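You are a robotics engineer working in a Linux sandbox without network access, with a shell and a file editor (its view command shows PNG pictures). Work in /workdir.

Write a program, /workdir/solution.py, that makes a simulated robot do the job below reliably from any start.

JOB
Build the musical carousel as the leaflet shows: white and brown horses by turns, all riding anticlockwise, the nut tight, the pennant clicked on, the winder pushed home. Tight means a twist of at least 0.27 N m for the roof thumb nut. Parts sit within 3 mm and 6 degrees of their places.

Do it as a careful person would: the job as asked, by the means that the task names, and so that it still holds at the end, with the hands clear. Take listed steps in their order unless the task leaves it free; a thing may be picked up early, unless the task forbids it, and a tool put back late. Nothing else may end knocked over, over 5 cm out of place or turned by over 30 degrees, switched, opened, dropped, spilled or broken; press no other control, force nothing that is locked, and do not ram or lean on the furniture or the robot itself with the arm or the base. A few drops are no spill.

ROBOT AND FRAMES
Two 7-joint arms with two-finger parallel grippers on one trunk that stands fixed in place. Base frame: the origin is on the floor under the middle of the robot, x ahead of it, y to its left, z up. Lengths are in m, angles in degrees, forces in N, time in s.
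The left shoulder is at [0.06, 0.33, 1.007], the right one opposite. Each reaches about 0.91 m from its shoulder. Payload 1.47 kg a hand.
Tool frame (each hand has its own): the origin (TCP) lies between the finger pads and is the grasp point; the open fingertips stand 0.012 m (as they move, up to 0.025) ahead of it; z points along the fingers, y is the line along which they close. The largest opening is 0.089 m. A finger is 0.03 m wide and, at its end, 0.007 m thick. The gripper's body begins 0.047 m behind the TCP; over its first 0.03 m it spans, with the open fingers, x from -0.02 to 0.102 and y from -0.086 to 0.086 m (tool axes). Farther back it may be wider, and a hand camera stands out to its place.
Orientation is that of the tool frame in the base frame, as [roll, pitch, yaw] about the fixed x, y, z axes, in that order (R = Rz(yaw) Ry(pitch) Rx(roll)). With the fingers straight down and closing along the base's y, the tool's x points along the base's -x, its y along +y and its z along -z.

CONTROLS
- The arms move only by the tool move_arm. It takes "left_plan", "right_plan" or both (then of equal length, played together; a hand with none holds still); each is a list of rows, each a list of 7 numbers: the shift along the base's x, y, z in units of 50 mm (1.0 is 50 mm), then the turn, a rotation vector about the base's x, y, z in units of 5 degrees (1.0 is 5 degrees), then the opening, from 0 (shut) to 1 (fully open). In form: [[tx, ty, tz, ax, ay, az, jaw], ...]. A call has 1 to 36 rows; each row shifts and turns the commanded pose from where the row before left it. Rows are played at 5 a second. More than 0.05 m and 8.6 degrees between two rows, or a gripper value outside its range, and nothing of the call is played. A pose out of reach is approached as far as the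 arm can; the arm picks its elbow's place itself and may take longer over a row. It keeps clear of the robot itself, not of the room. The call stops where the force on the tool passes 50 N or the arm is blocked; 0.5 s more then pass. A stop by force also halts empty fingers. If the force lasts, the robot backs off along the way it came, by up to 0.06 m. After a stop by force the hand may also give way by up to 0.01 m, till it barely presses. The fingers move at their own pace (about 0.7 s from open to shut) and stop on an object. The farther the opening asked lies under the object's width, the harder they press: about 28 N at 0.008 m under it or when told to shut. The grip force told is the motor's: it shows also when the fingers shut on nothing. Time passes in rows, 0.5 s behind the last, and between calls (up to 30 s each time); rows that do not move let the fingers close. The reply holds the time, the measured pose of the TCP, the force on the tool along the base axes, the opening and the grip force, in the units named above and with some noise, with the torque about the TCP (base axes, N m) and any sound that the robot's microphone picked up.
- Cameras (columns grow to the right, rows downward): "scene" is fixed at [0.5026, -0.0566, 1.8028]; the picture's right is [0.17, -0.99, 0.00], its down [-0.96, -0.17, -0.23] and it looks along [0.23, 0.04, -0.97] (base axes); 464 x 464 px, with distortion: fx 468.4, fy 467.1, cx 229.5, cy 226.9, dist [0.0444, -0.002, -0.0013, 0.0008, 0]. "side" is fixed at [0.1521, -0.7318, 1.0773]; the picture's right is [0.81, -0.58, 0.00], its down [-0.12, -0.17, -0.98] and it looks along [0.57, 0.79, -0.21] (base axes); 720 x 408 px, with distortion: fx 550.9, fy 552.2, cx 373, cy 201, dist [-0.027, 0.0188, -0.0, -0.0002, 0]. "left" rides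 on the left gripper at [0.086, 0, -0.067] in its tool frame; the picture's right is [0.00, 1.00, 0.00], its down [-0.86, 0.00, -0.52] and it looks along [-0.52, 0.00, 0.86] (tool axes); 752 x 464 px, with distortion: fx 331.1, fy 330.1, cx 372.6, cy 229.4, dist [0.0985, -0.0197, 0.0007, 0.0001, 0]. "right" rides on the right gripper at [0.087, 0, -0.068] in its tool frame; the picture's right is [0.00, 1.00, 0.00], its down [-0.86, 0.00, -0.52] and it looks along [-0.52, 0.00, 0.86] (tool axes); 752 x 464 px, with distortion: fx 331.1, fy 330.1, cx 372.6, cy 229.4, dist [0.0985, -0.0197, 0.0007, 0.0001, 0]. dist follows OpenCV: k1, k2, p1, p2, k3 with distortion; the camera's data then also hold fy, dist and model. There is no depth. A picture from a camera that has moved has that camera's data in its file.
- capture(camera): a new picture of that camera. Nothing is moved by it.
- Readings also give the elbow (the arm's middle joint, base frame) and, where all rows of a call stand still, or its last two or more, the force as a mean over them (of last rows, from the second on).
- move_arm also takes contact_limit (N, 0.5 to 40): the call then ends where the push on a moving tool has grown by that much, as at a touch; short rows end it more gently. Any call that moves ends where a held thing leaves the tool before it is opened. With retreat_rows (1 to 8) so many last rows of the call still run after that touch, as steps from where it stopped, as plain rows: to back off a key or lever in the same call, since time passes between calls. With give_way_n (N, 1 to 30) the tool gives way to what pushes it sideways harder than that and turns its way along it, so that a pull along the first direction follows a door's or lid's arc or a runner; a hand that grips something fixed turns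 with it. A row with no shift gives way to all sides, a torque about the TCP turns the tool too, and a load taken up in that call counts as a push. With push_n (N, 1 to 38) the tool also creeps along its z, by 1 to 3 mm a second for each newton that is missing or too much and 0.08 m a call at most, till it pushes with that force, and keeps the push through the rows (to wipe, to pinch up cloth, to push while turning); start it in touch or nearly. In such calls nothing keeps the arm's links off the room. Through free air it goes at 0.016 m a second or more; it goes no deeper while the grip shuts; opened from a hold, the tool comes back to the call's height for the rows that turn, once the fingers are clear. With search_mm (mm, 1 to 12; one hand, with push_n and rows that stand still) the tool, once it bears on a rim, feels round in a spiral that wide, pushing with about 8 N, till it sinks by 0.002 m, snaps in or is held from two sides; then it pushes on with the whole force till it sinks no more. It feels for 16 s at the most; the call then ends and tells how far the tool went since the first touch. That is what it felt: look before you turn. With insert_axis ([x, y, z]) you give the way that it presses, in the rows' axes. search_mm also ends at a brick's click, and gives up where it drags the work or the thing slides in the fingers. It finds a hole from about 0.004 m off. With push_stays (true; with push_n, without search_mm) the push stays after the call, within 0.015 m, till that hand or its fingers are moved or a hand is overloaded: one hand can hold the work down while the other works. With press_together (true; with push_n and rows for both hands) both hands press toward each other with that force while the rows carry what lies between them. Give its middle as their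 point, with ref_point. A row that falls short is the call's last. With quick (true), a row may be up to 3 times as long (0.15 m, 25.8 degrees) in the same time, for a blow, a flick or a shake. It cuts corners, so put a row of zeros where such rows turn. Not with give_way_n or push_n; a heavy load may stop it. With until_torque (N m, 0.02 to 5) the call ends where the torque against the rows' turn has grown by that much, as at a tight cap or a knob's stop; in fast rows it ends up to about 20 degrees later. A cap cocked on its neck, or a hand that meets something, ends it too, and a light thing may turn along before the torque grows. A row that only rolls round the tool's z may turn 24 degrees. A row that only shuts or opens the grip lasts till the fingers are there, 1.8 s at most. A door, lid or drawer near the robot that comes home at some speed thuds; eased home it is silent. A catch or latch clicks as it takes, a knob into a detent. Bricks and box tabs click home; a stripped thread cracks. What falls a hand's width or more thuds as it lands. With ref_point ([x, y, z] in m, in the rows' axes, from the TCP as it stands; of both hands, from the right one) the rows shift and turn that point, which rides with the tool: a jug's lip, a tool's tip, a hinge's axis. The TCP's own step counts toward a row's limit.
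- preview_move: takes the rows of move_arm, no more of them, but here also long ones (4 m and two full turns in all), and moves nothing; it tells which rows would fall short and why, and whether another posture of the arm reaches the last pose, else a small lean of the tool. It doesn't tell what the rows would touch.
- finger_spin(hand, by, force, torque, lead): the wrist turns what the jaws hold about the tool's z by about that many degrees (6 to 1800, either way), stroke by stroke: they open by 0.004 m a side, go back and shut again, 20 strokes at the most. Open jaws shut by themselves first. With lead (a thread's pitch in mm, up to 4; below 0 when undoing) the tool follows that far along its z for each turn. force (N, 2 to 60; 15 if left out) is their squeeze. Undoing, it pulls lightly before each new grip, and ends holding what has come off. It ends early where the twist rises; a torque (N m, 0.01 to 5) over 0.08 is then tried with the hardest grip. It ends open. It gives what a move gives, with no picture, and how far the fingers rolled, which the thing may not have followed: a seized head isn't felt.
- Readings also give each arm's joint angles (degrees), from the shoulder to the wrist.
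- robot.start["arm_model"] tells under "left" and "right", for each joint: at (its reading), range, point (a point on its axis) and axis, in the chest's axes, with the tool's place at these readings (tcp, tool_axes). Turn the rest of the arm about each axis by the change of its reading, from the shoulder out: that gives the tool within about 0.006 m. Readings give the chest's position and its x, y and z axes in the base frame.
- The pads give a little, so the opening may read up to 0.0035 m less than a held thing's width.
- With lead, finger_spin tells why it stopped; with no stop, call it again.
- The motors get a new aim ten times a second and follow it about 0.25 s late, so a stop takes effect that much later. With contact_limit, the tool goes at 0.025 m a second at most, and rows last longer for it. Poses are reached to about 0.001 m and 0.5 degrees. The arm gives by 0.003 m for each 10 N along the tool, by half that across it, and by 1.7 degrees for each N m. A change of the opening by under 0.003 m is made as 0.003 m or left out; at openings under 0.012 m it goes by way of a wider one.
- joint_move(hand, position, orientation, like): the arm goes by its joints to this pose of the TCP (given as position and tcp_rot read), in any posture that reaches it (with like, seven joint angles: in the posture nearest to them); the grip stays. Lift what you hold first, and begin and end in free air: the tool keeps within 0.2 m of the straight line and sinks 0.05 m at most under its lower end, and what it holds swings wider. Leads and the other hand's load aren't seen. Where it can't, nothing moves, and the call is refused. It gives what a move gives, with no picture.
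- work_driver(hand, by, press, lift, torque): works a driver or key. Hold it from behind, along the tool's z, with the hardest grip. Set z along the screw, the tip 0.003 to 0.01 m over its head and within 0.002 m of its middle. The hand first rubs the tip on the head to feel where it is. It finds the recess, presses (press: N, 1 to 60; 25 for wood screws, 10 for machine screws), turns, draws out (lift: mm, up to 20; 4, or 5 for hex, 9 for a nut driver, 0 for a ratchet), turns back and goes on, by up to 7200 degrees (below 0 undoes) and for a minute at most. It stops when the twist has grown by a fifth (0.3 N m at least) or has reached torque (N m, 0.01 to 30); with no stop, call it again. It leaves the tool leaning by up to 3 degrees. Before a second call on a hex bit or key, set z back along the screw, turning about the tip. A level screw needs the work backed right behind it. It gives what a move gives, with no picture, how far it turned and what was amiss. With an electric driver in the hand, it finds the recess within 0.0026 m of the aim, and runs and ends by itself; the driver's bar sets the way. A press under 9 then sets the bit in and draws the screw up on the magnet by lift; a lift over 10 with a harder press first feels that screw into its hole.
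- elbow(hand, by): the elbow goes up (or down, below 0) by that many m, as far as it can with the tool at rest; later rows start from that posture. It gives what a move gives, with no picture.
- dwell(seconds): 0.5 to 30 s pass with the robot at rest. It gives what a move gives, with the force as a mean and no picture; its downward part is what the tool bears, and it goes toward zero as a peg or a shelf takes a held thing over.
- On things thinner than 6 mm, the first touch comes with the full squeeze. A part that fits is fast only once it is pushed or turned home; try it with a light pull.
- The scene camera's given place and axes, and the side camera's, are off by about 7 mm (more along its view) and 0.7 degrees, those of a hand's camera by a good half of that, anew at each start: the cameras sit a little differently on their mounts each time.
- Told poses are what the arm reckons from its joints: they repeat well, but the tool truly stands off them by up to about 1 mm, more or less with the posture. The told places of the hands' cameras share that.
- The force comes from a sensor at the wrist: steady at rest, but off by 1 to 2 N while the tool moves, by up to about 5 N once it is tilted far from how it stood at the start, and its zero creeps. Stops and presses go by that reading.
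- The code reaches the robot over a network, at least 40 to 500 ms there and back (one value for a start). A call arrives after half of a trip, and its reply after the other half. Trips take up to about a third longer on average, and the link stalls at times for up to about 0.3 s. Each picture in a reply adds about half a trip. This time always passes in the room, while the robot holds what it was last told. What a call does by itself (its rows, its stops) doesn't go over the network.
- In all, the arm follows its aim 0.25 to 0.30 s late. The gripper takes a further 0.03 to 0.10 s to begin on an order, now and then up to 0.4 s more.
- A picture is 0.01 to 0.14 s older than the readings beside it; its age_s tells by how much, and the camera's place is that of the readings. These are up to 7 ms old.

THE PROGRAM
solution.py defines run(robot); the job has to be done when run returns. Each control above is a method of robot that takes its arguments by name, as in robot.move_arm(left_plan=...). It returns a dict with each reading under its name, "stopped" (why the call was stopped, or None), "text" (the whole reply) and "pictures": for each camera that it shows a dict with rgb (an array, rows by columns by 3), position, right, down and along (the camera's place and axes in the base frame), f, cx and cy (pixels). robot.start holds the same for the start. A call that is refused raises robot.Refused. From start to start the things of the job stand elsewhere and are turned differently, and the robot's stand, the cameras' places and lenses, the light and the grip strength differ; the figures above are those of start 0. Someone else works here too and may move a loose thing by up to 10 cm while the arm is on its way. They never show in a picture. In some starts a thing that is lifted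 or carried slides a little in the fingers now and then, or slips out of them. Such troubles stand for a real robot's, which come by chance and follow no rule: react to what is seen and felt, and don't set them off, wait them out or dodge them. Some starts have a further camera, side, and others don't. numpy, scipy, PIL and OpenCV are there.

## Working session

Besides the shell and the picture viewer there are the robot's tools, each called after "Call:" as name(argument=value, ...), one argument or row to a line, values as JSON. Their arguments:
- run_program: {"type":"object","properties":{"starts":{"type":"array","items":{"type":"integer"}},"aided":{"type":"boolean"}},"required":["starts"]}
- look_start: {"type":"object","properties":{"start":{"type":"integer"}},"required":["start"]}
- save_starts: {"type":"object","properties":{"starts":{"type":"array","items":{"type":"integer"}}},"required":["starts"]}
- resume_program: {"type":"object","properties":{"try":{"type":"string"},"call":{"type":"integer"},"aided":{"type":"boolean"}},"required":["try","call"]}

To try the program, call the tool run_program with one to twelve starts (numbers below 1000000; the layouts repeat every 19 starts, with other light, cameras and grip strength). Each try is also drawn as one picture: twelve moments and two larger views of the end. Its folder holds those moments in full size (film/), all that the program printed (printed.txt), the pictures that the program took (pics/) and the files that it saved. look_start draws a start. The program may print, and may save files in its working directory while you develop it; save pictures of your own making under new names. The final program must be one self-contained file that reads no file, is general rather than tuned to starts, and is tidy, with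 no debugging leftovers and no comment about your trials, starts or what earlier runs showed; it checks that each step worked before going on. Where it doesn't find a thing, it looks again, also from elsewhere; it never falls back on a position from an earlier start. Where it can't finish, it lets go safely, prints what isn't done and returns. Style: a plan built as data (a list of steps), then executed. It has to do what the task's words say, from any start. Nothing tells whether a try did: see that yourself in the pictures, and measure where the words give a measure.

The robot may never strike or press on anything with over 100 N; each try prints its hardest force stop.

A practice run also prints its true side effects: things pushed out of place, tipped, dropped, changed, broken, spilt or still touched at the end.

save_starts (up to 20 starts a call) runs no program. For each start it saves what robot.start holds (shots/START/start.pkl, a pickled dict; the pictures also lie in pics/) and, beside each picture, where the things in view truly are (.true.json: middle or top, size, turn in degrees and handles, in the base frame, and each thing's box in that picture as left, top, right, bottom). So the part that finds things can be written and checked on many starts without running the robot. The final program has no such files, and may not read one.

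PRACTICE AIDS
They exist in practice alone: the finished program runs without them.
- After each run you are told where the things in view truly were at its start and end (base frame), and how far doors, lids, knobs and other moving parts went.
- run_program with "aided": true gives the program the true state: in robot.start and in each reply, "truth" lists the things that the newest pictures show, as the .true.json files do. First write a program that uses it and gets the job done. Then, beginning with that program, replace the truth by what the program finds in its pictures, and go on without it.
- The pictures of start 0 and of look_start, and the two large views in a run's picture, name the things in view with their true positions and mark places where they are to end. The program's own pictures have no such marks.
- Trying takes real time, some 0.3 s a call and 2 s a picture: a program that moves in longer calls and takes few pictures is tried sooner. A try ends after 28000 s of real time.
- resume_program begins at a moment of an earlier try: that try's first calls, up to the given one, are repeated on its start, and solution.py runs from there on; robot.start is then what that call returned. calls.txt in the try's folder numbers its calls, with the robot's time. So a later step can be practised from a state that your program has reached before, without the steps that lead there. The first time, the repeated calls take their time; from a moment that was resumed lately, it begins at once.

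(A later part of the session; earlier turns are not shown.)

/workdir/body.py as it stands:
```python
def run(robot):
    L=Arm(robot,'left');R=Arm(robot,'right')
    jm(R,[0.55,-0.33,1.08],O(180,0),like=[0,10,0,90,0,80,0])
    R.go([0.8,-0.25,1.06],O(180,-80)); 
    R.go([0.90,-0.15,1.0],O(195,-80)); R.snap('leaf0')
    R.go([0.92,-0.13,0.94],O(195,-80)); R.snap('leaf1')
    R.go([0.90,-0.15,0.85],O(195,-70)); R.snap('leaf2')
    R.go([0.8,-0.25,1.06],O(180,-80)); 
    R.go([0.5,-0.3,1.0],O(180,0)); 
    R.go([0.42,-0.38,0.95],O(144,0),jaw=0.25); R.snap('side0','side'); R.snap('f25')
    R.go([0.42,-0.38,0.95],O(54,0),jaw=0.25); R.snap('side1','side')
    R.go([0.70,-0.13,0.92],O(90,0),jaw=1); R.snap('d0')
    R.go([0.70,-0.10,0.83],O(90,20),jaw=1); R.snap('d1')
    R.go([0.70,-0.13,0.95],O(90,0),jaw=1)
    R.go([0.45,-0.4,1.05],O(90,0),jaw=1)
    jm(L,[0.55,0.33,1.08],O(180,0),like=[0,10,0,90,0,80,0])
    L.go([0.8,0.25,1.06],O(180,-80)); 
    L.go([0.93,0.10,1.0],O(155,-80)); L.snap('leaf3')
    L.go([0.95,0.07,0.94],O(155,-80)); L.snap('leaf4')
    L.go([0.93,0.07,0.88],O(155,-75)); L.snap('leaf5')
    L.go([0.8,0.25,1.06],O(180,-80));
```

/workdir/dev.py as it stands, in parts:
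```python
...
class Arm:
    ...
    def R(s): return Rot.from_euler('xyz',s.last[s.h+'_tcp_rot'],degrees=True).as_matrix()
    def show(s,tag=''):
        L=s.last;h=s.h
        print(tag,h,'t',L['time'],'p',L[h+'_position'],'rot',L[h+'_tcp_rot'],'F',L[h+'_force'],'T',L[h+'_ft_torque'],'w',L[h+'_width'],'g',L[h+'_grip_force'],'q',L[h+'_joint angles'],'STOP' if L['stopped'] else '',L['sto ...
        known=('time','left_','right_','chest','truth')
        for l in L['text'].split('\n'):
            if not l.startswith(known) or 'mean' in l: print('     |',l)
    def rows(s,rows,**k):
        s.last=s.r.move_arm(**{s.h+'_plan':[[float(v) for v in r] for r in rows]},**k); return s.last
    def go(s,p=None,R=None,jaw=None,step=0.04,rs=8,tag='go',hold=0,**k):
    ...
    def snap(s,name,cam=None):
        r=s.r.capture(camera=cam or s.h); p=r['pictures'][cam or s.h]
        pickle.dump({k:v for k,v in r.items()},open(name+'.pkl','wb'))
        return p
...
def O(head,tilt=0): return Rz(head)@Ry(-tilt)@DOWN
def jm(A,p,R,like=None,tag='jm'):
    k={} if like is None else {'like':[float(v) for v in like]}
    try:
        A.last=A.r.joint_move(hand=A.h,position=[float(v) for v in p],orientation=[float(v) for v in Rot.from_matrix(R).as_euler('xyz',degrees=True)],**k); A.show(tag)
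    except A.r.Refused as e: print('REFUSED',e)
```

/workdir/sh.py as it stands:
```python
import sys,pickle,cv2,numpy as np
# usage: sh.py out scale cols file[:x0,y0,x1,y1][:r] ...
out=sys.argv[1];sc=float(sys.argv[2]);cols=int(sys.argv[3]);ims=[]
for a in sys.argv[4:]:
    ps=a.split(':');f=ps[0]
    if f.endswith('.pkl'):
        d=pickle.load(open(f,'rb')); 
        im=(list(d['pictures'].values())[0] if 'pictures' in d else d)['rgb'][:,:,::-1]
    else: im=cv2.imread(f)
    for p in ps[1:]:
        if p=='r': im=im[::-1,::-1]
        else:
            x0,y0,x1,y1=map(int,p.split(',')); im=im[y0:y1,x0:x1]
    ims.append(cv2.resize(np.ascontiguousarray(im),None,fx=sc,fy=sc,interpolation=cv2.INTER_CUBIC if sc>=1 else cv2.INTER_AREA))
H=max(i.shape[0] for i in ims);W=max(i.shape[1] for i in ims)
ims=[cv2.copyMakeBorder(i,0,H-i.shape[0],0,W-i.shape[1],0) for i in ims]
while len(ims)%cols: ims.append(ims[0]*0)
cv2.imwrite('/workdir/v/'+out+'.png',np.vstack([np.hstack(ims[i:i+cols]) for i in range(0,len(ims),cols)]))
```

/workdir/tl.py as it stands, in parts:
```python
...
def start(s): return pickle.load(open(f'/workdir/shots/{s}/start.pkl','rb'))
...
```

View /workdir/v/a.png

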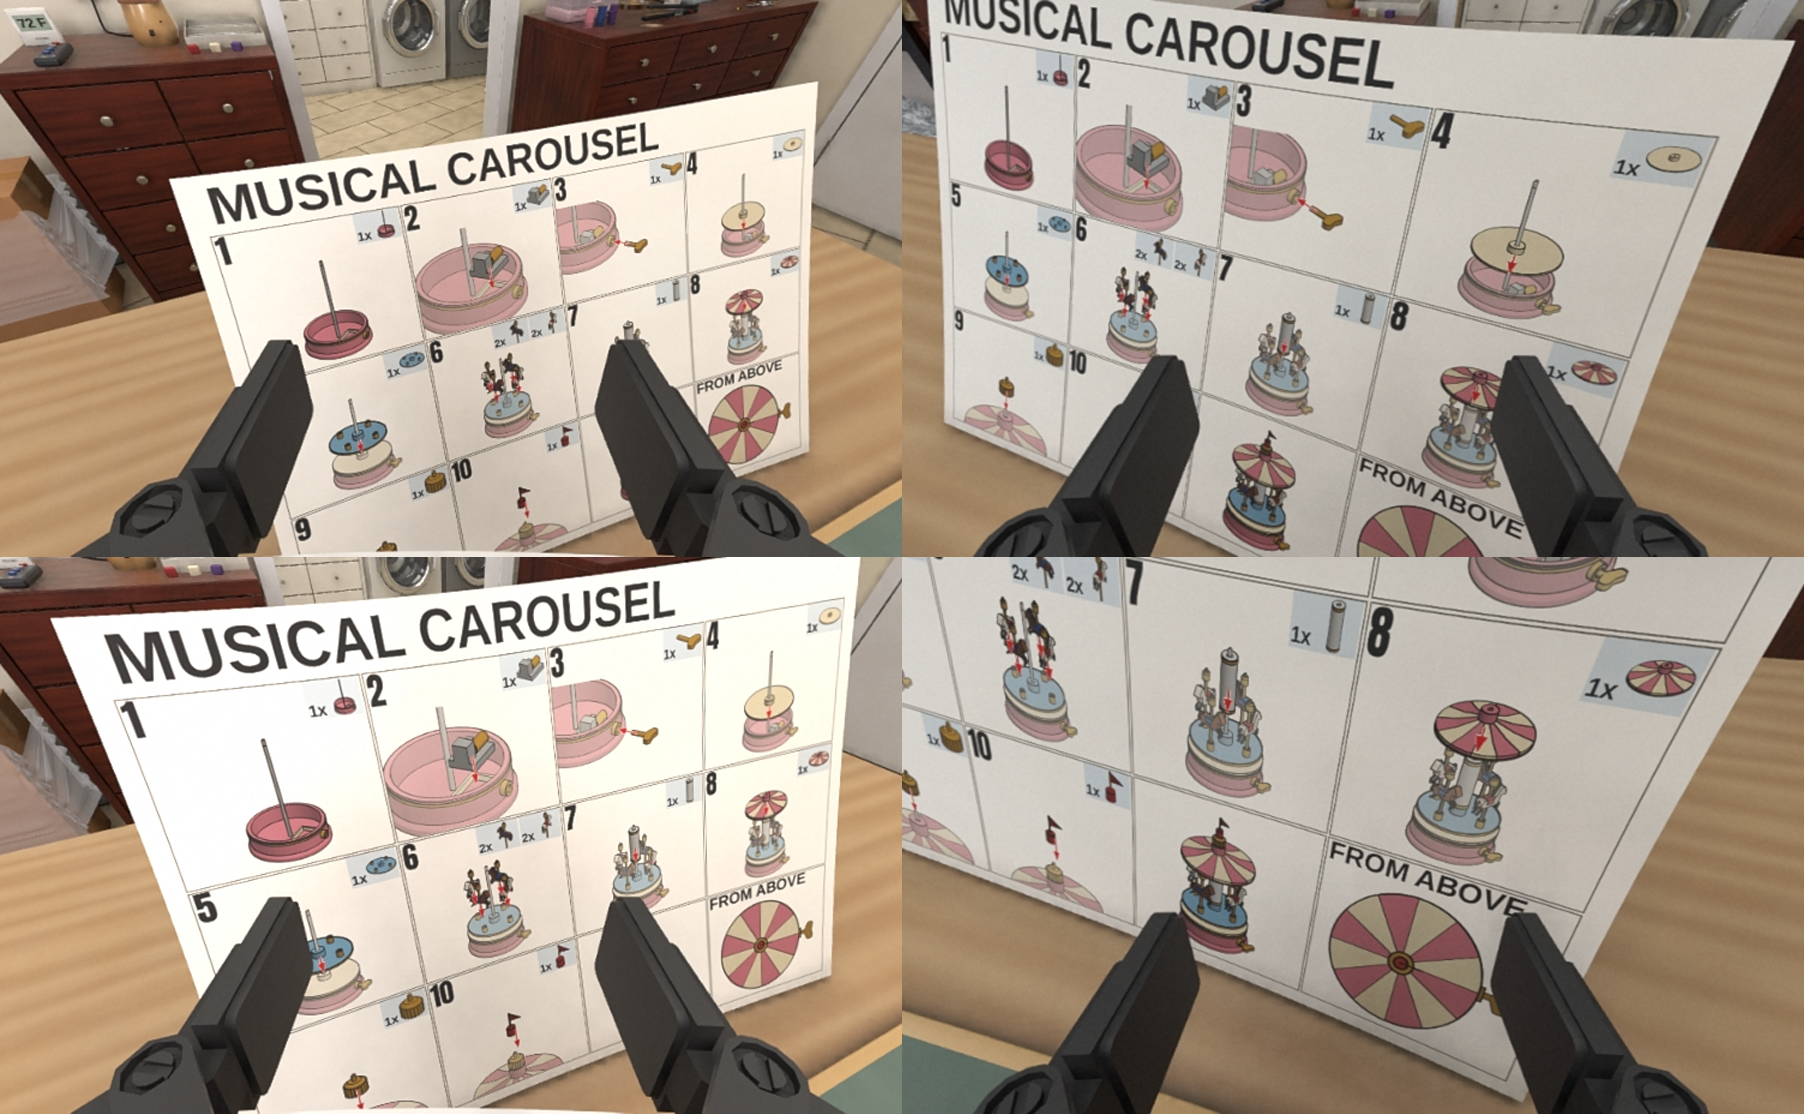

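View /workdir/v/b.png

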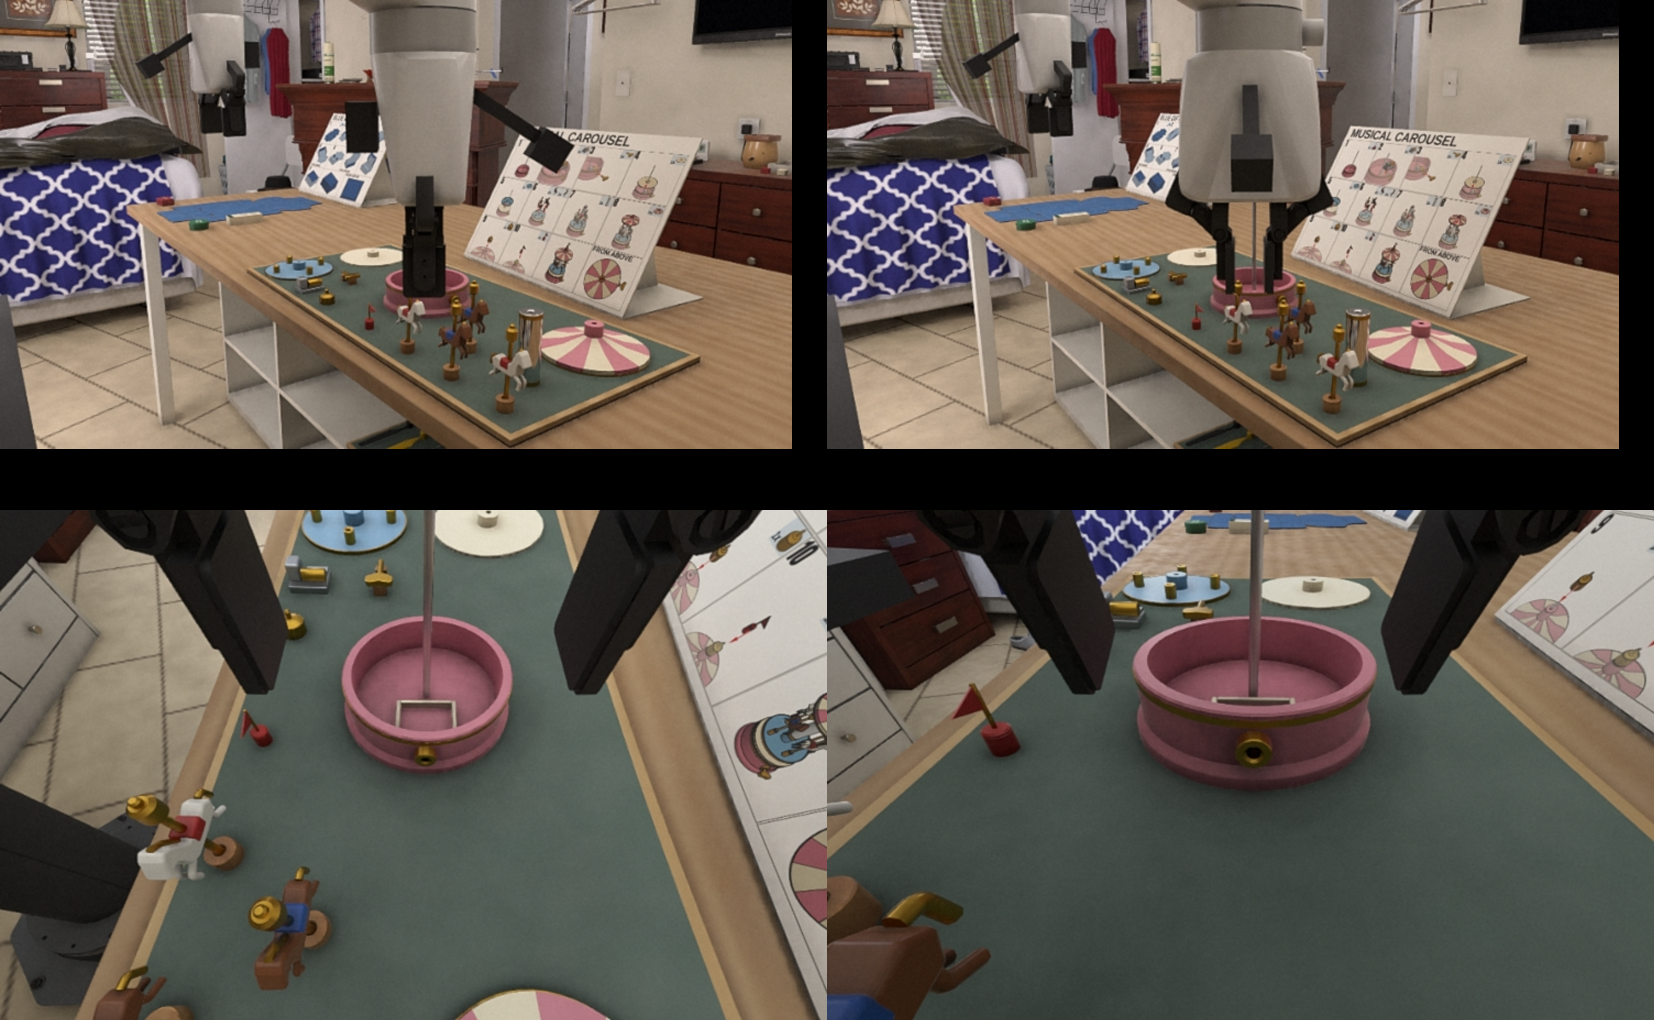

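```bash
cd /workdir; cat >> tl.py <<'E'
from scipy.spatial.transform import Rotation as Rot
def load(f):
    d=pickle.load(open(f,'rb')); c=list(d['pictures'])[0]; return d,d['pictures'][c]
def Kof(p): return np.array([[p['f'],0,p['cx']],[0,p['fy'],p['cy']],[0,0,1.]])
def proj(p,X):
    X=np.atleast_2d(X).astype(float); R=np.array([p['right'],p['down'],p['along']])
    Y=(X-p['position'])@R.T
    return cv2.projectPoints(Y,np.zeros(3),np.zeros(3),Kof(p),np.array(p['dist']))[0][:,0]
def ray(p,uv):
    n=cv2.undistortPoints(np.array(uv,float).reshape(-1,1,2),Kof(p),np.array(p['dist']))[:,0]
    return np.c_[n,np.ones(len(n))]@np.array([p['right'],p['down'],p['along']])
def pose(d,h): return np.array(d[h+'_position']),Rot.from_euler('xyz',d[h+'_tcp_rot'],degrees=True).as_matrix()
def ortho(p,o,ex,ey,xr,yr,res,grid=0.01):
    xs=np.arange(xr[0],xr[1],res);ys=np.arange(yr[1],yr[0],-res)
    X=np.array(o)+xs[None,:,None]*np.array(ex)+ys[:,None,None]*np.array(ey)
    uv=proj(p,X.reshape(-1,3)).reshape(len(ys),len(xs),2).astype(np.float32)
    im=cv2.remap(p['rgb'][:,:,::-1],uv[...,0],uv[...,1],cv2.INTER_CUBIC); ov=im.copy()
    for g in np.arange(np.ceil(xr[0]/grid),xr[1]/grid)*grid:
        u=int(round((g-xr[0])/res)); cv2.line(ov,(u,0),(u,len(ys)),(0,255,255),1); cv2.putText(im,'%d'%round(g*1000),(u-8,10),0,0.33,(0,255,0),1)
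    for g in np.arange(np.ceil(yr[0]/grid),yr[1]/grid)*grid:
        v=int(round((yr[1]-g)/res)); cv2.line(ov,(0,v),(len(xs),v),(0,255,255),1); cv2.putText(im,'%d'%round(g*1000),(0,v+3),0,0.33,(0,255,0),1)
    return cv2.addWeighted(im,0.8,ov,0.2,0)
E
cat > t1.py <<'E'
from tl import *
D='runs/003_start0/'
d,p=load(D+'side0.pkl'); t,R=pose(d,'right')
a=ortho(p,t,R[:,0],-R[:,2],(-0.09,0.12),(-0.04,0.19),0.0003)
d,p=load(D+'side1.pkl'); t,R=pose(d,'right')
b=ortho(p,t,R[:,1],-R[:,2],(-0.09,0.09),(-0.04,0.19),0.0003)
print(d['right_width'])
cv2.imwrite('v/b.png',np.hstack([a,b]))
E
python3 t1.py; D=runs/003_start0; python3 sh.py a 4 3 $D/leaf2.pkl:60,20,160,165 $D/leaf2.pkl:225,65,325,210 $D/leaf2.pkl:215,205,315,350
```

```text
Traceback (most recent call last):
  File "/workdir/t1.py", line 3, in <module>
    d,p=load(D+'side0.pkl'); t,R=pose(d,'right')
                                 ~~~~^^^^^^^^^^^
  File "/workdir/tl.py", line 20, in pose
    def pose(d,h): return np.array(d[h+'_position']),Rot.from_euler('xyz',d[h+'_tcp_rot'],degrees=True).as_matrix()
                                   ~^^^^^^^^^^^^^^^
KeyError: 'right_position'
```

View /workdir/v/a.png

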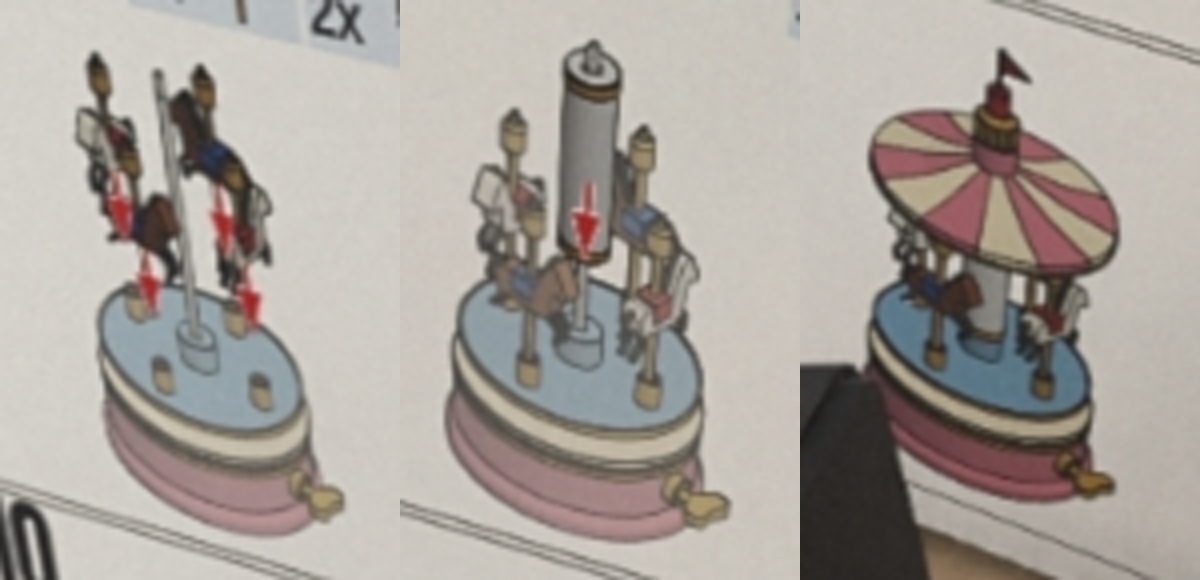

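View /workdir/v/b.png

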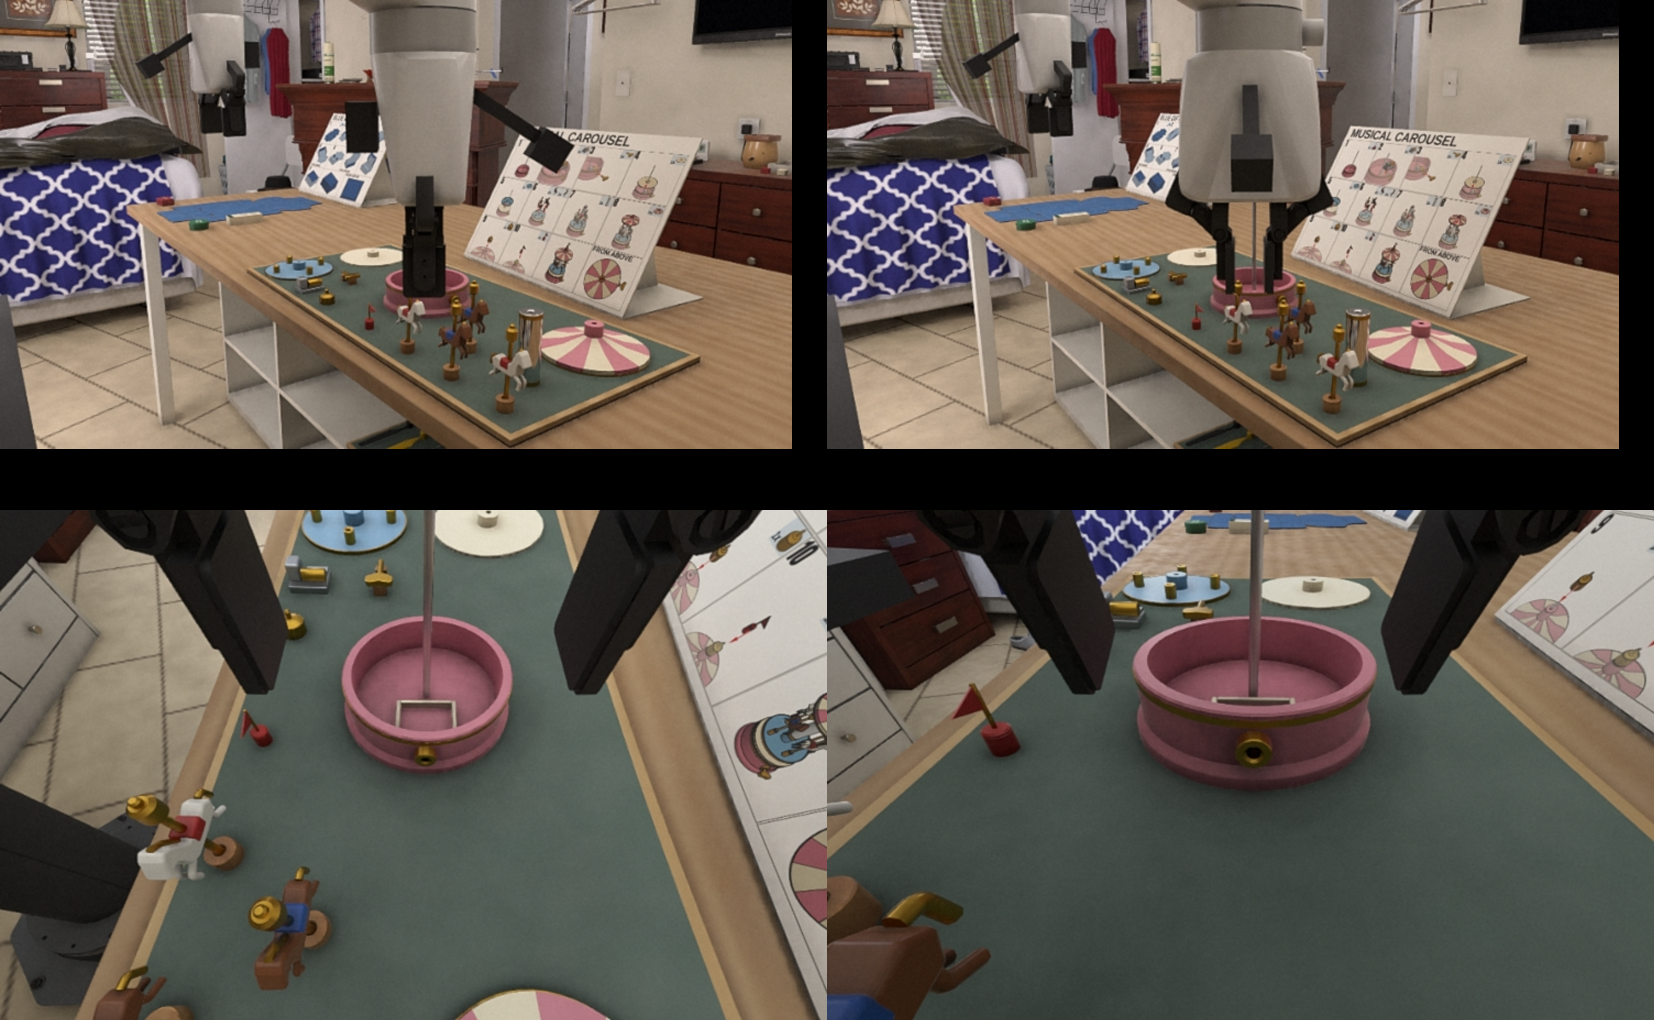

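```bash
cd /workdir
sed -i "s/pickle.dump({k:v for k,v in r.items()}/pickle.dump({**s.last,**r}/" dev.py; grep "^go right" runs/003_start0/printed.txt | cut -c1-150; python3 -c "
from tl import *
d,p=load('runs/003_start0/side0.pkl'); print(list(d), d['text'])"
```

```text
go right t 7.0 p [0.7996, -0.2512, 1.06] rot [178.8, -79.7, 1.3] F [0.0, -0.5, 0.1] T [0.01, 0.02, 0.07] w 0.0889 g 0.2 q [45.6, 43.3, -54.5, 105.4, -
go right t 9.2 p [0.9003, -0.1488, 1.0008] rot [179.7, -80.4, 15.3] F [0.1, -0.2, -0.3] T [0.02, -0.05, 0.03] w 0.0889 g 0.1 q [20.9, 64.8, -31.5, 60.
go right t 10.5 p [0.92, -0.13, 0.9387] rot [-180.0, -79.8, 14.9] F [0.1, -0.2, -0.3] T [0.02, -0.04, 0.03] w 0.0889 g 0.0 q [17.0, 79.0, -28.6, 41.5,
go right t 12.0 p [0.9001, -0.1504, 0.8509] rot [-179.3, -70.0, 14.4] F [0.0, -0.2, -0.1] T [0.02, -0.03, 0.02] w 0.0889 g 0.1 q [15.5, 77.1, -22.9, 5
go right t 14.1 p [0.7997, -0.2495, 1.0593] rot [-179.7, -79.8, -0.3] F [0.3, -0.3, 0.1] T [0.0, 0.01, 0.05] w 0.0889 g 0.0 q [46.7, 44.4, -56.3, 105.
go right t 17.5 p [0.501, -0.2995, 1.0005] rot [179.9, 0.0, 0.1] F [-0.1, 0.0, 0.0] T [0.02, -0.02, 0.0] w 0.0889 g 0.0 q [22.1, -6.7, -17.2, 118.5, -
go right t 19.1 p [0.4196, -0.38, 0.9499] rot [-179.7, -0.2, -36.0] F [0.1, -0.3, 0.1] T [0.05, 0.0, 0.0] w 0.0218 g 0.1 q [11.9, -20.8, -18.4, 139.7,
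go right t 23.1 p [0.4187, -0.3796, 0.9508] rot [-179.9, -0.1, -126.0] F [-0.1, -0.1, 0.0] T [0.02, -0.02, 0.0] w 0.0218 g 0.1 q [-3.1, -19.8, -4.4, 1
go right t 25.8 p [0.7002, -0.13, 0.9201] rot [179.5, 0.0, -90.0] F [0.1, -0.1, 0.4] T [0.01, 0.0, 0.01] w 0.0889 g 0.0 q [13.4, 45.6, 7.1, 58.5, -5.1
go right t 27.1 p [0.7005, -0.0991, 0.8318] rot [-179.6, 19.9, -90.1] F [0.0, 0.2, 0.7] T [-0.03, 0.0, 0.01] w 0.0889 g 0.6 q [3.8, 47.0, 15.6, 75.6, 
go right t 28.8 p [0.6986, -0.131, 0.948] rot [-180.0, 0.2, -90.0] F [0.0, 0.1, 0.1] T [-0.01, 0.0, 0.0] w 0.0889 g 0.1 q [13.9, 44.3, 6.2, 56.2, -4.2
go right t 32.2 p [0.4505, -0.4, 1.0494] rot [179.7, 0.1, -89.9] F [-0.2, 0.0, -0.1] T [0.01, -0.03, 0.01] w 0.0889 g 0.1 q [-4.5, -15.8, -4.9, 119.6,
['stopped', 'text', 'taken', 'truth', 'pictures'] taken
```

```bash
cd /workdir; cat > t1.py <<'E'
from tl import *
from dev import O
D='runs/003_start0/'
d,p=load(D+'side0.pkl'); t,R=np.array([0.4196,-0.38,0.9499]),O(144)
a=ortho(p,t,R[:,0],-R[:,2],(-0.08,0.11),(-0.04,0.18),0.0004)
d,p=load(D+'side1.pkl'); t,R=np.array([0.4187,-0.3796,0.9508]),O(54)
b=ortho(p,t,R[:,1],-R[:,2],(-0.08,0.08),(-0.04,0.18),0.0004)
cv2.imwrite('v/g.png',np.hstack([a,b]))
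E
python3 t1.py
```

```text
(no output)
```

View /workdir/v/g.png

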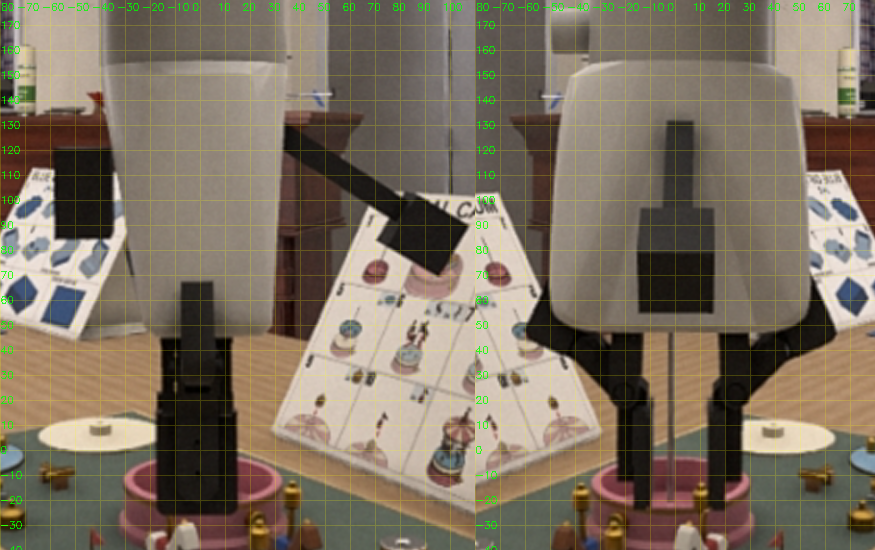

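```bash
cd /workdir
cat > t1.py <<'E'
from tl import *
np.set_printoptions(precision=2,suppress=True,linewidth=200)
acc=[]
for s in range(8):
    d=start(s)
    for h in ('left','right'):
        p=d['pictures'][h]; t,R=pose(d,h)
        C=R.T@np.array([p['right'],p['down'],p['along']]).T
        print(s,h,1000*R.T@(p['position']-t),Rot.from_matrix(C).as_euler('xyz',degrees=True),p['f'],p['fy'],p['cx'],p['cy'],p['dist']*100)
        if h=='left': acc.append(p['rgb'][250:,60:700,::-1])
cv2.imwrite('v/a.png',np.vstack([np.hstack(acc[i:i+2]) for i in (0,2,4)]))
E
python3 t1.py
cat > body.py <<'E'
def view(A,name,target,head,tilt,dist):
    R=O(head,tilt); cam=np.array(target)-dist*(R@np.array([-0.516,0,0.857]))
    A.go(cam-R@np.array([0.086,0,-0.067]),R,hold=2,tag=name); A.snap(name)
def run(robot):
    L=Arm(robot,'left');R=Arm(robot,'right')
    jm(R,[0.5,-0.35,1.05],O(90,0),like=[0,10,0,90,0,80,90])
    c=[0.704,-0.011,0.78]
    R.go([0.66,-0.2,1.02],O(90,0))
    for i,(p,h,t) in enumerate([([0.70,-0.13,0.92],90,0),([0.70,-0.08,0.86],90,20),([0.70,-0.10,0.80],90,40),([0.70,-0.06,0.95],90,40),([0.70,-0.02,1.02],70,35),([0.66,-0.06,0.96],50,40),([0.65,-0.07,0.88],50,10),([0.62,-0.10,0.92],130,-20),([0.62,-0.06,0.88],200,-30),([0.62,-0.02,0.86],250,-30),([0.60,-0.04,0.92],300,0),([0.62,-0.01,0.86],355,25)]):
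        R.go(p,O(h,t),hold=2); R.snap('rd%d'%i)
    R.go([0.55,-0.055,0.86],O(340,35));R.go([0.555,-0.05,0.80],O(340,35),hold=2);R.snap('rp0')
    R.go([0.50,-0.1,0.9],O(340,40));R.go([0.53,-0.146,0.84],O(345,50),hold=2);R.snap('rh0')
    R.go([0.53,-0.236,0.84],O(345,50),hold=2);R.snap('rh1')
    R.go([0.53,-0.236,0.92],O(345,20));R.go([0.60,-0.236,0.90],O(345,0),hold=2);R.snap('rh2')
    R.go([0.58,-0.24,0.90],O(270,0),hold=2);R.snap('rh3')
    R.go([0.60,-0.24,0.90],O(180,-30),hold=2);R.snap('rh4')
    R.go([0.74,-0.287,0.90],O(180,-30),hold=2);R.snap('rr0')
    R.go([0.75,-0.31,0.86],O(90,10),hold=2);R.snap('rr1')
    R.go([0.76,-0.33,0.80],O(90,40),hold=2);R.snap('rr2')
    R.go([0.70,-0.38,0.9],O(100,40));R.go([0.645,-0.34,0.86],O(100,40),hold=2);R.snap('rc0')
    R.go([0.6,-0.4,1.0],O(90,40))
    for i in range(6):
        R.go([0.6,-0.4,1.0],O(90,40),tag='again')
    for i in range(4):
        R.rows([[0.004,0,0,0,0,0,1]]); R.show('step')
    R.go([0.5,-0.45,1.0],O(90,0))
    jm(L,[0.5,0.35,1.05],O(-90,0),like=[0,10,0,90,0,80,-90])
    L.go([0.66,0.2,1.02],O(-90,0))
    for i,(p,h,t) in enumerate([([0.70,0.13,0.92],-90,0),([0.70,0.06,0.86],-90,20),([0.70,0.04,0.95],-90,40),([0.66,0.05,0.96],-50,40),([0.65,0.06,0.88],-50,10),([0.62,0.08,0.92],-130,-20),([0.62,0.05,0.88],-200,-30),
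          ([0.58,0.13,0.82],-180,-30),([0.60,0.12,0.82],-270,0),([0.60,0.12,0.80],-330,30),([0.60,0.12,0.82],-200,0),([0.60,0.12,0.82],-90,0),([0.59,0.16,0.81],-90,35),([0.67,0.17,0.80],-110,35),([0.62,0.27,0.83],-90,0),([0.62,0.31,0.80],-90,35),([0.76,0.26,0.83],-90,0),([0.78,0.30,0.80],-70,35)]):
        L.go(p,O(h,t),hold=2); L.snap('ld%d'%i)
    L.go([0.6,0.3,1.0],O(-90,0))
E
cat dev.py body.py > solution.py
```

```text
0 left [ 85.32   0.4  -67.05] [-31.11   0.04  89.98] 331.1 330.1 372.6 229.4 [ 9.85 -1.97  0.07  0.01  0.  ]
0 right [ 86.9   -1.55 -68.  ] [-31.12   0.1   89.91] 331.1 330.1 372.6 229.4 [ 9.85 -1.97  0.07  0.01  0.  ]
1 left [ 86.8   -0.35 -68.1 ] [-31.12  -0.01  90.04] 331.1 330.1 372.6 229.4 [ 9.85 -1.97  0.07  0.01  0.  ]
1 right [ 87.    0.9 -68. ] [-31.12   0.    90.12] 331.1 330.1 372.6 229.4 [ 9.85 -1.97  0.07  0.01  0.  ]
2 left [ 86.4   0.4 -67.7] [-31.2    0.05  90.11] 331.1 330.1 372.6 229.4 [ 9.85 -1.97  0.07  0.01  0.  ]
2 right [ 86.3   -1.33 -68.1 ] [-31.19  -0.05  90.  ] 331.1 330.1 372.6 229.4 [ 9.85 -1.97  0.07  0.01  0.  ]
3 left [ 85.8  -0.1 -68. ] [-31.08   0.02  90.01] 331.1 330.1 372.6 229.4 [ 9.85 -1.97  0.07  0.01  0.  ]
3 right [ 87.1  -0.9 -67.8] [-31.05   0.06  89.99] 331.1 330.1 372.6 229.4 [ 9.85 -1.97  0.07  0.01  0.  ]
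4 left [ 86.7   0.4 -67.8] [-31.12  -0.11  89.9 ] 331.1 330.1 372.6 229.4 [ 9.85 -1.97  0.07  0.01  0.  ]
4 right [ 85.28  -0.05 -68.25] [-31.08  -0.12  89.91] 331.1 330.1 372.6 229.4 [ 9.85 -1.97  0.07  0.01  0.  ]
5 left [ 86.2    0.55 -67.7 ] [-31.23  -0.05  89.94] 331.1 330.1 372.6 229.4 [ 9.85 -1.97  0.07  0.01  0.  ]
5 right [ 86.28  -0.95 -68.05] [-31.14  -0.01  89.97] 331.1 330.1 372.6 229.4 [ 9.85 -1.97  0.07  0.01  0.  ]
6 left [ 85.8    0.45 -67.9 ] [-31.11  -0.09  90.06] 331.1 330.1 372.6 229.4 [ 9.85 -1.97  0.07  0.01  0.  ]
6 right [ 86.4  -1.1 -68.1] [-31.15  -0.08  90.06] 331.1 330.1 372.6 229.4 [ 9.85 -1.97  0.07  0.01  0.  ]
7 left [ 86.98   0.8  -68.25] [-31.09   0.04  89.9 ] 331.1 330.1 372.6 229.4 [ 9.85 -1.97  0.07  0.01  0.  ]
7 right [ 85.4  -0.3 -68. ] [-31.16   0.08  89.96] 331.1 330.1 372.6 229.4 [ 9.85 -1.97  0.07  0.01  0.  ]
```

View /workdir/v/a.png

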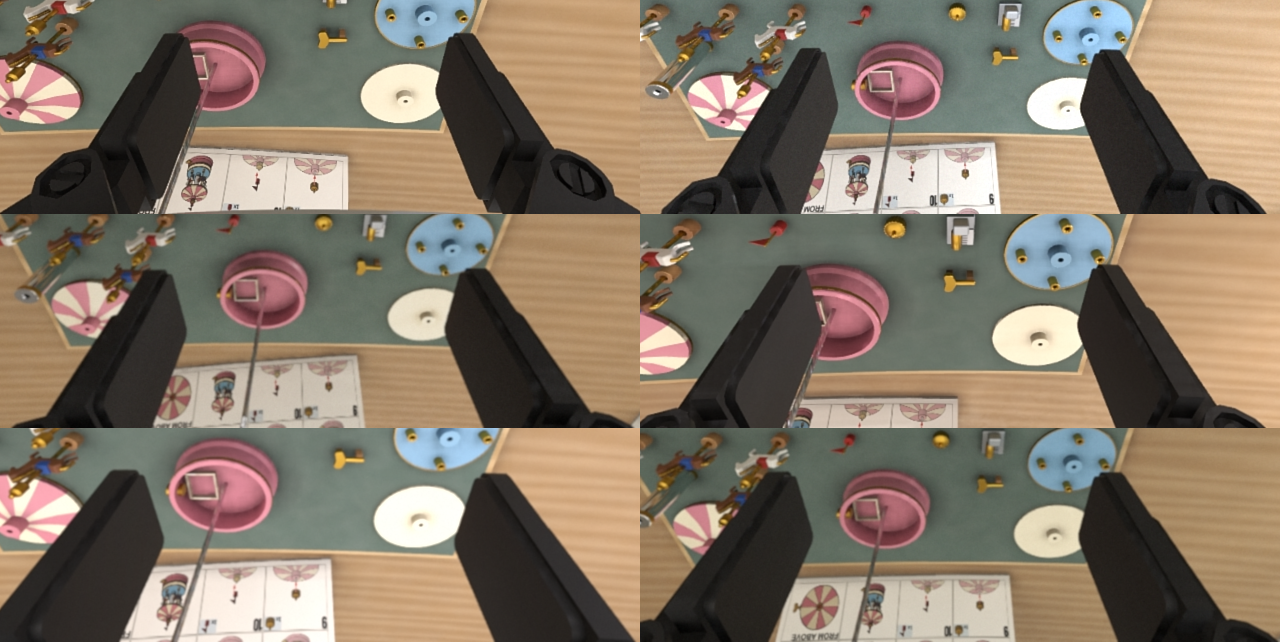

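Call:
run_program(
  starts=[0],
  aided=true,
)

```text
start 0: the program ran to its end; ended at 129 s after 101 calls; force stops 0; side effects: none; picture: runs/004_start0/film.png
truly, at the start (base frame, m): carousel drum middle [0.704, -0.012, 0.854], turned -91.0 degrees; music movement middle [0.582, 0.157, 0.762], turned -91.0 degrees; drum cover middle [0.779, 0.268, 0.756], turned -91.0 degrees; carousel platform middle [0.62, 0.274, 0.758], turned -91.0 degrees; white carousel horse middle [0.573, -0.146, 0.797], turned -91.0 degrees; brown carousel horse middle [0.572, -0.236, 0.797], turned -91.0 degrees; white carousel horse middle [0.57, -0.326, 0.797], turned -91.0 degrees; brown carousel horse middle [0.637, -0.192, 0.797], turned -91.0 degrees; mirror column middle [0.634, -0.295, 0.792], turned -91.0 degrees; carousel roof middle [0.759, -0.287, 0.769], turned -91.0 degrees; carousel winder middle [0.657, 0.155, 0.764], turned -91.0 degrees; roof thumb nut middle [0.576, 0.082, 0.761], turned -91.0 degrees; carousel pennant middle [0.573, -0.055, 0.768], turned -91.0 degrees; carousel project board middle [0.704, -0.011, 0.751], turned -91.0 degrees
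truly, at the end (base frame, m): carousel drum middle [0.704, -0.012, 0.854], turned -91.0 degrees; music movement middle [0.582, 0.157, 0.762], turned -91.0 degrees; drum cover middle [0.779, 0.268, 0.756], turned -91.0 degrees; carousel platform middle [0.62, 0.274, 0.758], turned -91.0 degrees; white carousel horse middle [0.573, -0.146, 0.797], turned -91.0 degrees; brown carousel horse middle [0.572, -0.236, 0.797], turned -91.0 degrees; white carousel horse middle [0.57, -0.326, 0.797], turned -91.0 degrees; brown carousel horse middle [0.637, -0.192, 0.797], turned -91.0 degrees; mirror column middle [0.634, -0.295, 0.792], turned -91.0 degrees; carousel roof middle [0.759, -0.287, 0.769], turned -91.0 degrees; carousel winder middle [0.657, 0.155, 0.764], turned -91.0 degrees; roof thumb nut middle [0.576, 0.082, 0.761], turned -91.0 degrees; carousel pennant middle [0.573, -0.055, 0.768], turned -91.0 degrees; carousel project board middle [0.704, -0.011, 0.751], turned -91.0 degrees
-0.2, 0.0] T [0.04, 0.03, 0.0] w 0.0889 g 0.1 q [-104.7, -66.0, 102.1, 95.5, 66.4, 76.5, 75.0]  
     | left_mean force: [0.3, -0.21, 0.13]
     | right_mean force: [-0.01, -0.08, 0.16]
     | left joints allow a turn about the tool's z of: [280.0, -100.0]
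go left t 116.7 p [0.5889, 0.16, 0.8095] rot [179.8, 35.2, 90.0] F [-0.1, 0.0, 0.1] T [0.0, -0.02, 0.02] w 0.0889 g 0.1 q [-120.6, -52.6, 112.8, 108.4, 86.3, 82.7, 48.1]  
     | left_mean force: [0.0, -0.25, 0.16]
     | right_mean force: [-0.03, -0.05, 0.17]
     | left joints allow a turn about the tool's z of: [220.0, -120.0]
go left t 118.4 p [0.6698, 0.1701, 0.7995] rot [180.0, 35.0, 69.8] F [0.0, 0.1, 0.1] T [0.0, -0.01, -0.01] w 0.0889 g 0.1 q [-145.2, -67.0, 120.8, 69.6, 81.1, 97.0, 44.5]  
     | left_mean force: [0.34, -0.14, -0.06]
     | right_mean force: [-0.16, -0.02, 0.15]
     | left joints allow a turn about the tool's z of: [220.0, -130.0]
go left t 120.7 p [0.6199, 0.2697, 0.8303] rot [179.9, -0.1, 90.0] F [0.1, -0.2, 0.1] T [0.03, 0.02, -0.01] w 0.0889 g 0.0 q [-116.4, -66.2, 98.7, 99.6, 67.5, 78.1, 58.2]  
     | left_mean force: [0.09, 0.39, 0.45]
     | right_mean force: [-0.14, -0.06, 0.24]
     | left joints allow a turn about the tool's z of: [260.0, -120.0]
go left t 122.8 p [0.6207, 0.3099, 0.7998] rot [-179.7, 35.1, 90.1] F [-0.1, 0.0, 0.2] T [0.02, -0.02, 0.01] w 0.0889 g 0.1 q [-143.5, -58.6, 114.7, 96.7, 81.8, 92.3, 39.2]  
     | left_mean force: [-0.05, -0.09, 0.1]
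     | right_mean force: [-0.03, 0.09, 0.16]
     | left joints allow a turn about the tool's z of: [210.0, -130.0]
go left t 124.9 p [0.7598, 0.2605, 0.8295] rot [-179.9, 0.0, 90.2] F [0.1, -0.2, 0.2] T [0.03, 0.01, 0.0] w 0.0889 g 0.1 q [-150.6, -76.5, 106.9, 45.3, 68.5, 88.0, 76.7]  
     | left_mean force: [0.45, -0.21, 0.43]
     | right_mean force: [-0.07, 0.04, -0.04]
     | left joints allow a turn about the tool's z of: [250.0, -100.0]
go left t 127.2 p [0.7806, 0.3002, 0.8001] rot [179.7, 35.1, 109.7] F [0.1, 0.0, -0.1] T [-0.01, -0.01, 0.0] w 0.0889 g 0.2 q [-159.8, -71.6, 121.9, 61.1, 92.1, 82.3, 71.5]  
     | left_mean force: [0.09, 0.08, -0.07]
     | right_mean force: [-0.03, 0.03, -0.04]
     | left joints allow a turn about the tool's z of: [240.0, -100.0]
go left t 129.5 p [0.5998, 0.3, 1.0004] rot [179.7, 0.1, 89.9] F [0.4, -0.1, 0.3] T [0.0, 0.07, -0.01] w 0.0889 g 0.1 q [-115.7, -51.9, 86.4, 92.3, 52.0, 91.3, 60.2]  
     | left joints allow a turn about the tool's z of: [260.0, -120.0]
```

```bash
cd /workdir; grep -E "^(again|step)|reach" runs/004_start0/printed.txt | cut -c1-140; cat > t1.py <<'E'
from tl import *
np.set_printoptions(precision=2,suppress=True,linewidth=200)
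for n in 'rd0 rd2 rd4 rd8 rd11 rr0 ld0 ld3 ld8 ld17'.split():
    d,p=load(f'runs/004_start0/{n}.pkl'); h='left' if n[0]=='l' else 'right'; t,R=pose(d,h)
    C=R.T@np.array([p['right'],p['down'],p['along']]).T
    print(n,1000*R.T@(p['position']-t),Rot.from_matrix(C).as_euler('xyz',degrees=True),p['age_s'])
print(d['truth'][:2])
E
python3 t1.py; D=runs/004_start0; python3 sh.py a 0.75 3 $(for n in rd2 rd3 rd4 rd8 rp0 rh0 rh3 rr2 rc0 ld7 ld9 ld15; do echo $D/$n.pkl:r; done)
```

```text
again right t 67.2 p [0.6012, -0.3996, 1.0001] rot [-179.8, 39.9, -89.7] F [0.3, 0.2, -0.4] T [0.02, 0.03, 0.03] w 0.0889 g 0.1 q [-33.9, 24
again right t 68.0 p [0.5995, -0.401, 1.0003] rot [-179.8, 39.9, -89.7] F [0.2, 0.3, -0.2] T [-0.01, 0.01, 0.02] w 0.0889 g 0.0 q [-34.1, 24
again right t 68.8 p [0.6004, -0.3998, 0.9999] rot [179.4, 40.3, -90.3] F [0.4, 0.3, -0.3] T [0.01, 0.04, 0.04] w 0.0889 g 0.0 q [-34.0, 24.
again right t 69.7 p [0.6, -0.3997, 0.9994] rot [-179.8, 39.9, -90.3] F [0.1, 0.2, -0.2] T [0.01, 0.01, 0.02] w 0.0889 g 0.0 q [-34.0, 23.7,
again right t 70.5 p [0.6, -0.4006, 1.0007] rot [-179.8, 39.9, -89.8] F [0.2, 0.4, -0.3] T [0.0, 0.02, 0.02] w 0.0889 g 0.0 q [-34.0, 24.1, 
again right t 71.3 p [0.6001, -0.3994, 0.9997] rot [-179.8, 39.9, -89.8] F [0.3, 0.2, -0.3] T [0.0, 0.03, 0.03] w 0.0889 g 0.1 q [-34.0, 24.
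step right t 72.1 p [0.6001, -0.3995, 0.9998] rot [-179.8, 39.9, -89.8] F [0.4, 0.2, -0.3] T [0.01, 0.04, 0.03] w 0.0889 g 0.1 q [-34.0, 24.
step right t 72.9 p [0.6001, -0.3995, 0.9998] rot [-179.8, 39.9, -89.8] F [0.5, 0.3, -0.2] T [0.0, 0.06, 0.05] w 0.0889 g 0.0 q [-34.0, 24.0
step right t 73.7 p [0.6001, -0.3996, 0.9998] rot [-179.8, 39.9, -89.8] F [0.4, 0.3, 0.0] T [-0.03, 0.05, 0.03] w 0.0889 g 0.0 q [-34.0, 24.
step right t 74.5 p [0.6011, -0.3996, 0.9999] rot [-179.8, 39.9, -89.8] F [0.4, 0.2, -0.1] T [0.0, 0.04, 0.04] w 0.0889 g 0.0 q [-33.9, 24.1
rd0 [ 87.93   0.34 -68.02] [-31.26   0.04  89.97] 0.11
rd2 [ 87.57   0.03 -68.65] [-31.21   0.07  90.03] 0.117
rd4 [ 87.69  -0.28 -68.72] [-31.23   0.11  89.98] 0.094
rd8 [ 86.22   1.2  -68.23] [-31.16  -0.13  90.  ] 0.097
rd11 [ 86.65  -1.25 -68.09] [-31.06   0.09  90.01] 0.091
rr0 [ 86.63   0.97 -68.23] [-31.21  -0.06  89.98] 0.096
ld0 [ 86.77   0.67 -67.  ] [-31.02   0.01  89.92] 0.097
ld3 [ 85.93   0.78 -67.14] [-31.08   0.07  89.96] 0.109
ld8 [ 85.82  -0.7  -67.25] [-31.26   0.02  89.88] 0.099
ld17 [ 86.22   0.68 -67.2 ] [-31.08   0.07  89.95] 0.101
[{'name': 'carousel drum', 'centre': [0.704, -0.012, 0.854], 'size': [0.141, 0.138, 0.211], 'yaw': -91.0, 'tilt': 0, 'foot_top_z': [0.749, 0.96]}, {'name': 'music movement', 'centre': [0.582, 0.157, 0.762], 'size': [0.032, 0.04, 0.026], 'yaw': -91.0, 'tilt': 0, 'foot_top_z': [0.749, 0.775]}]
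```

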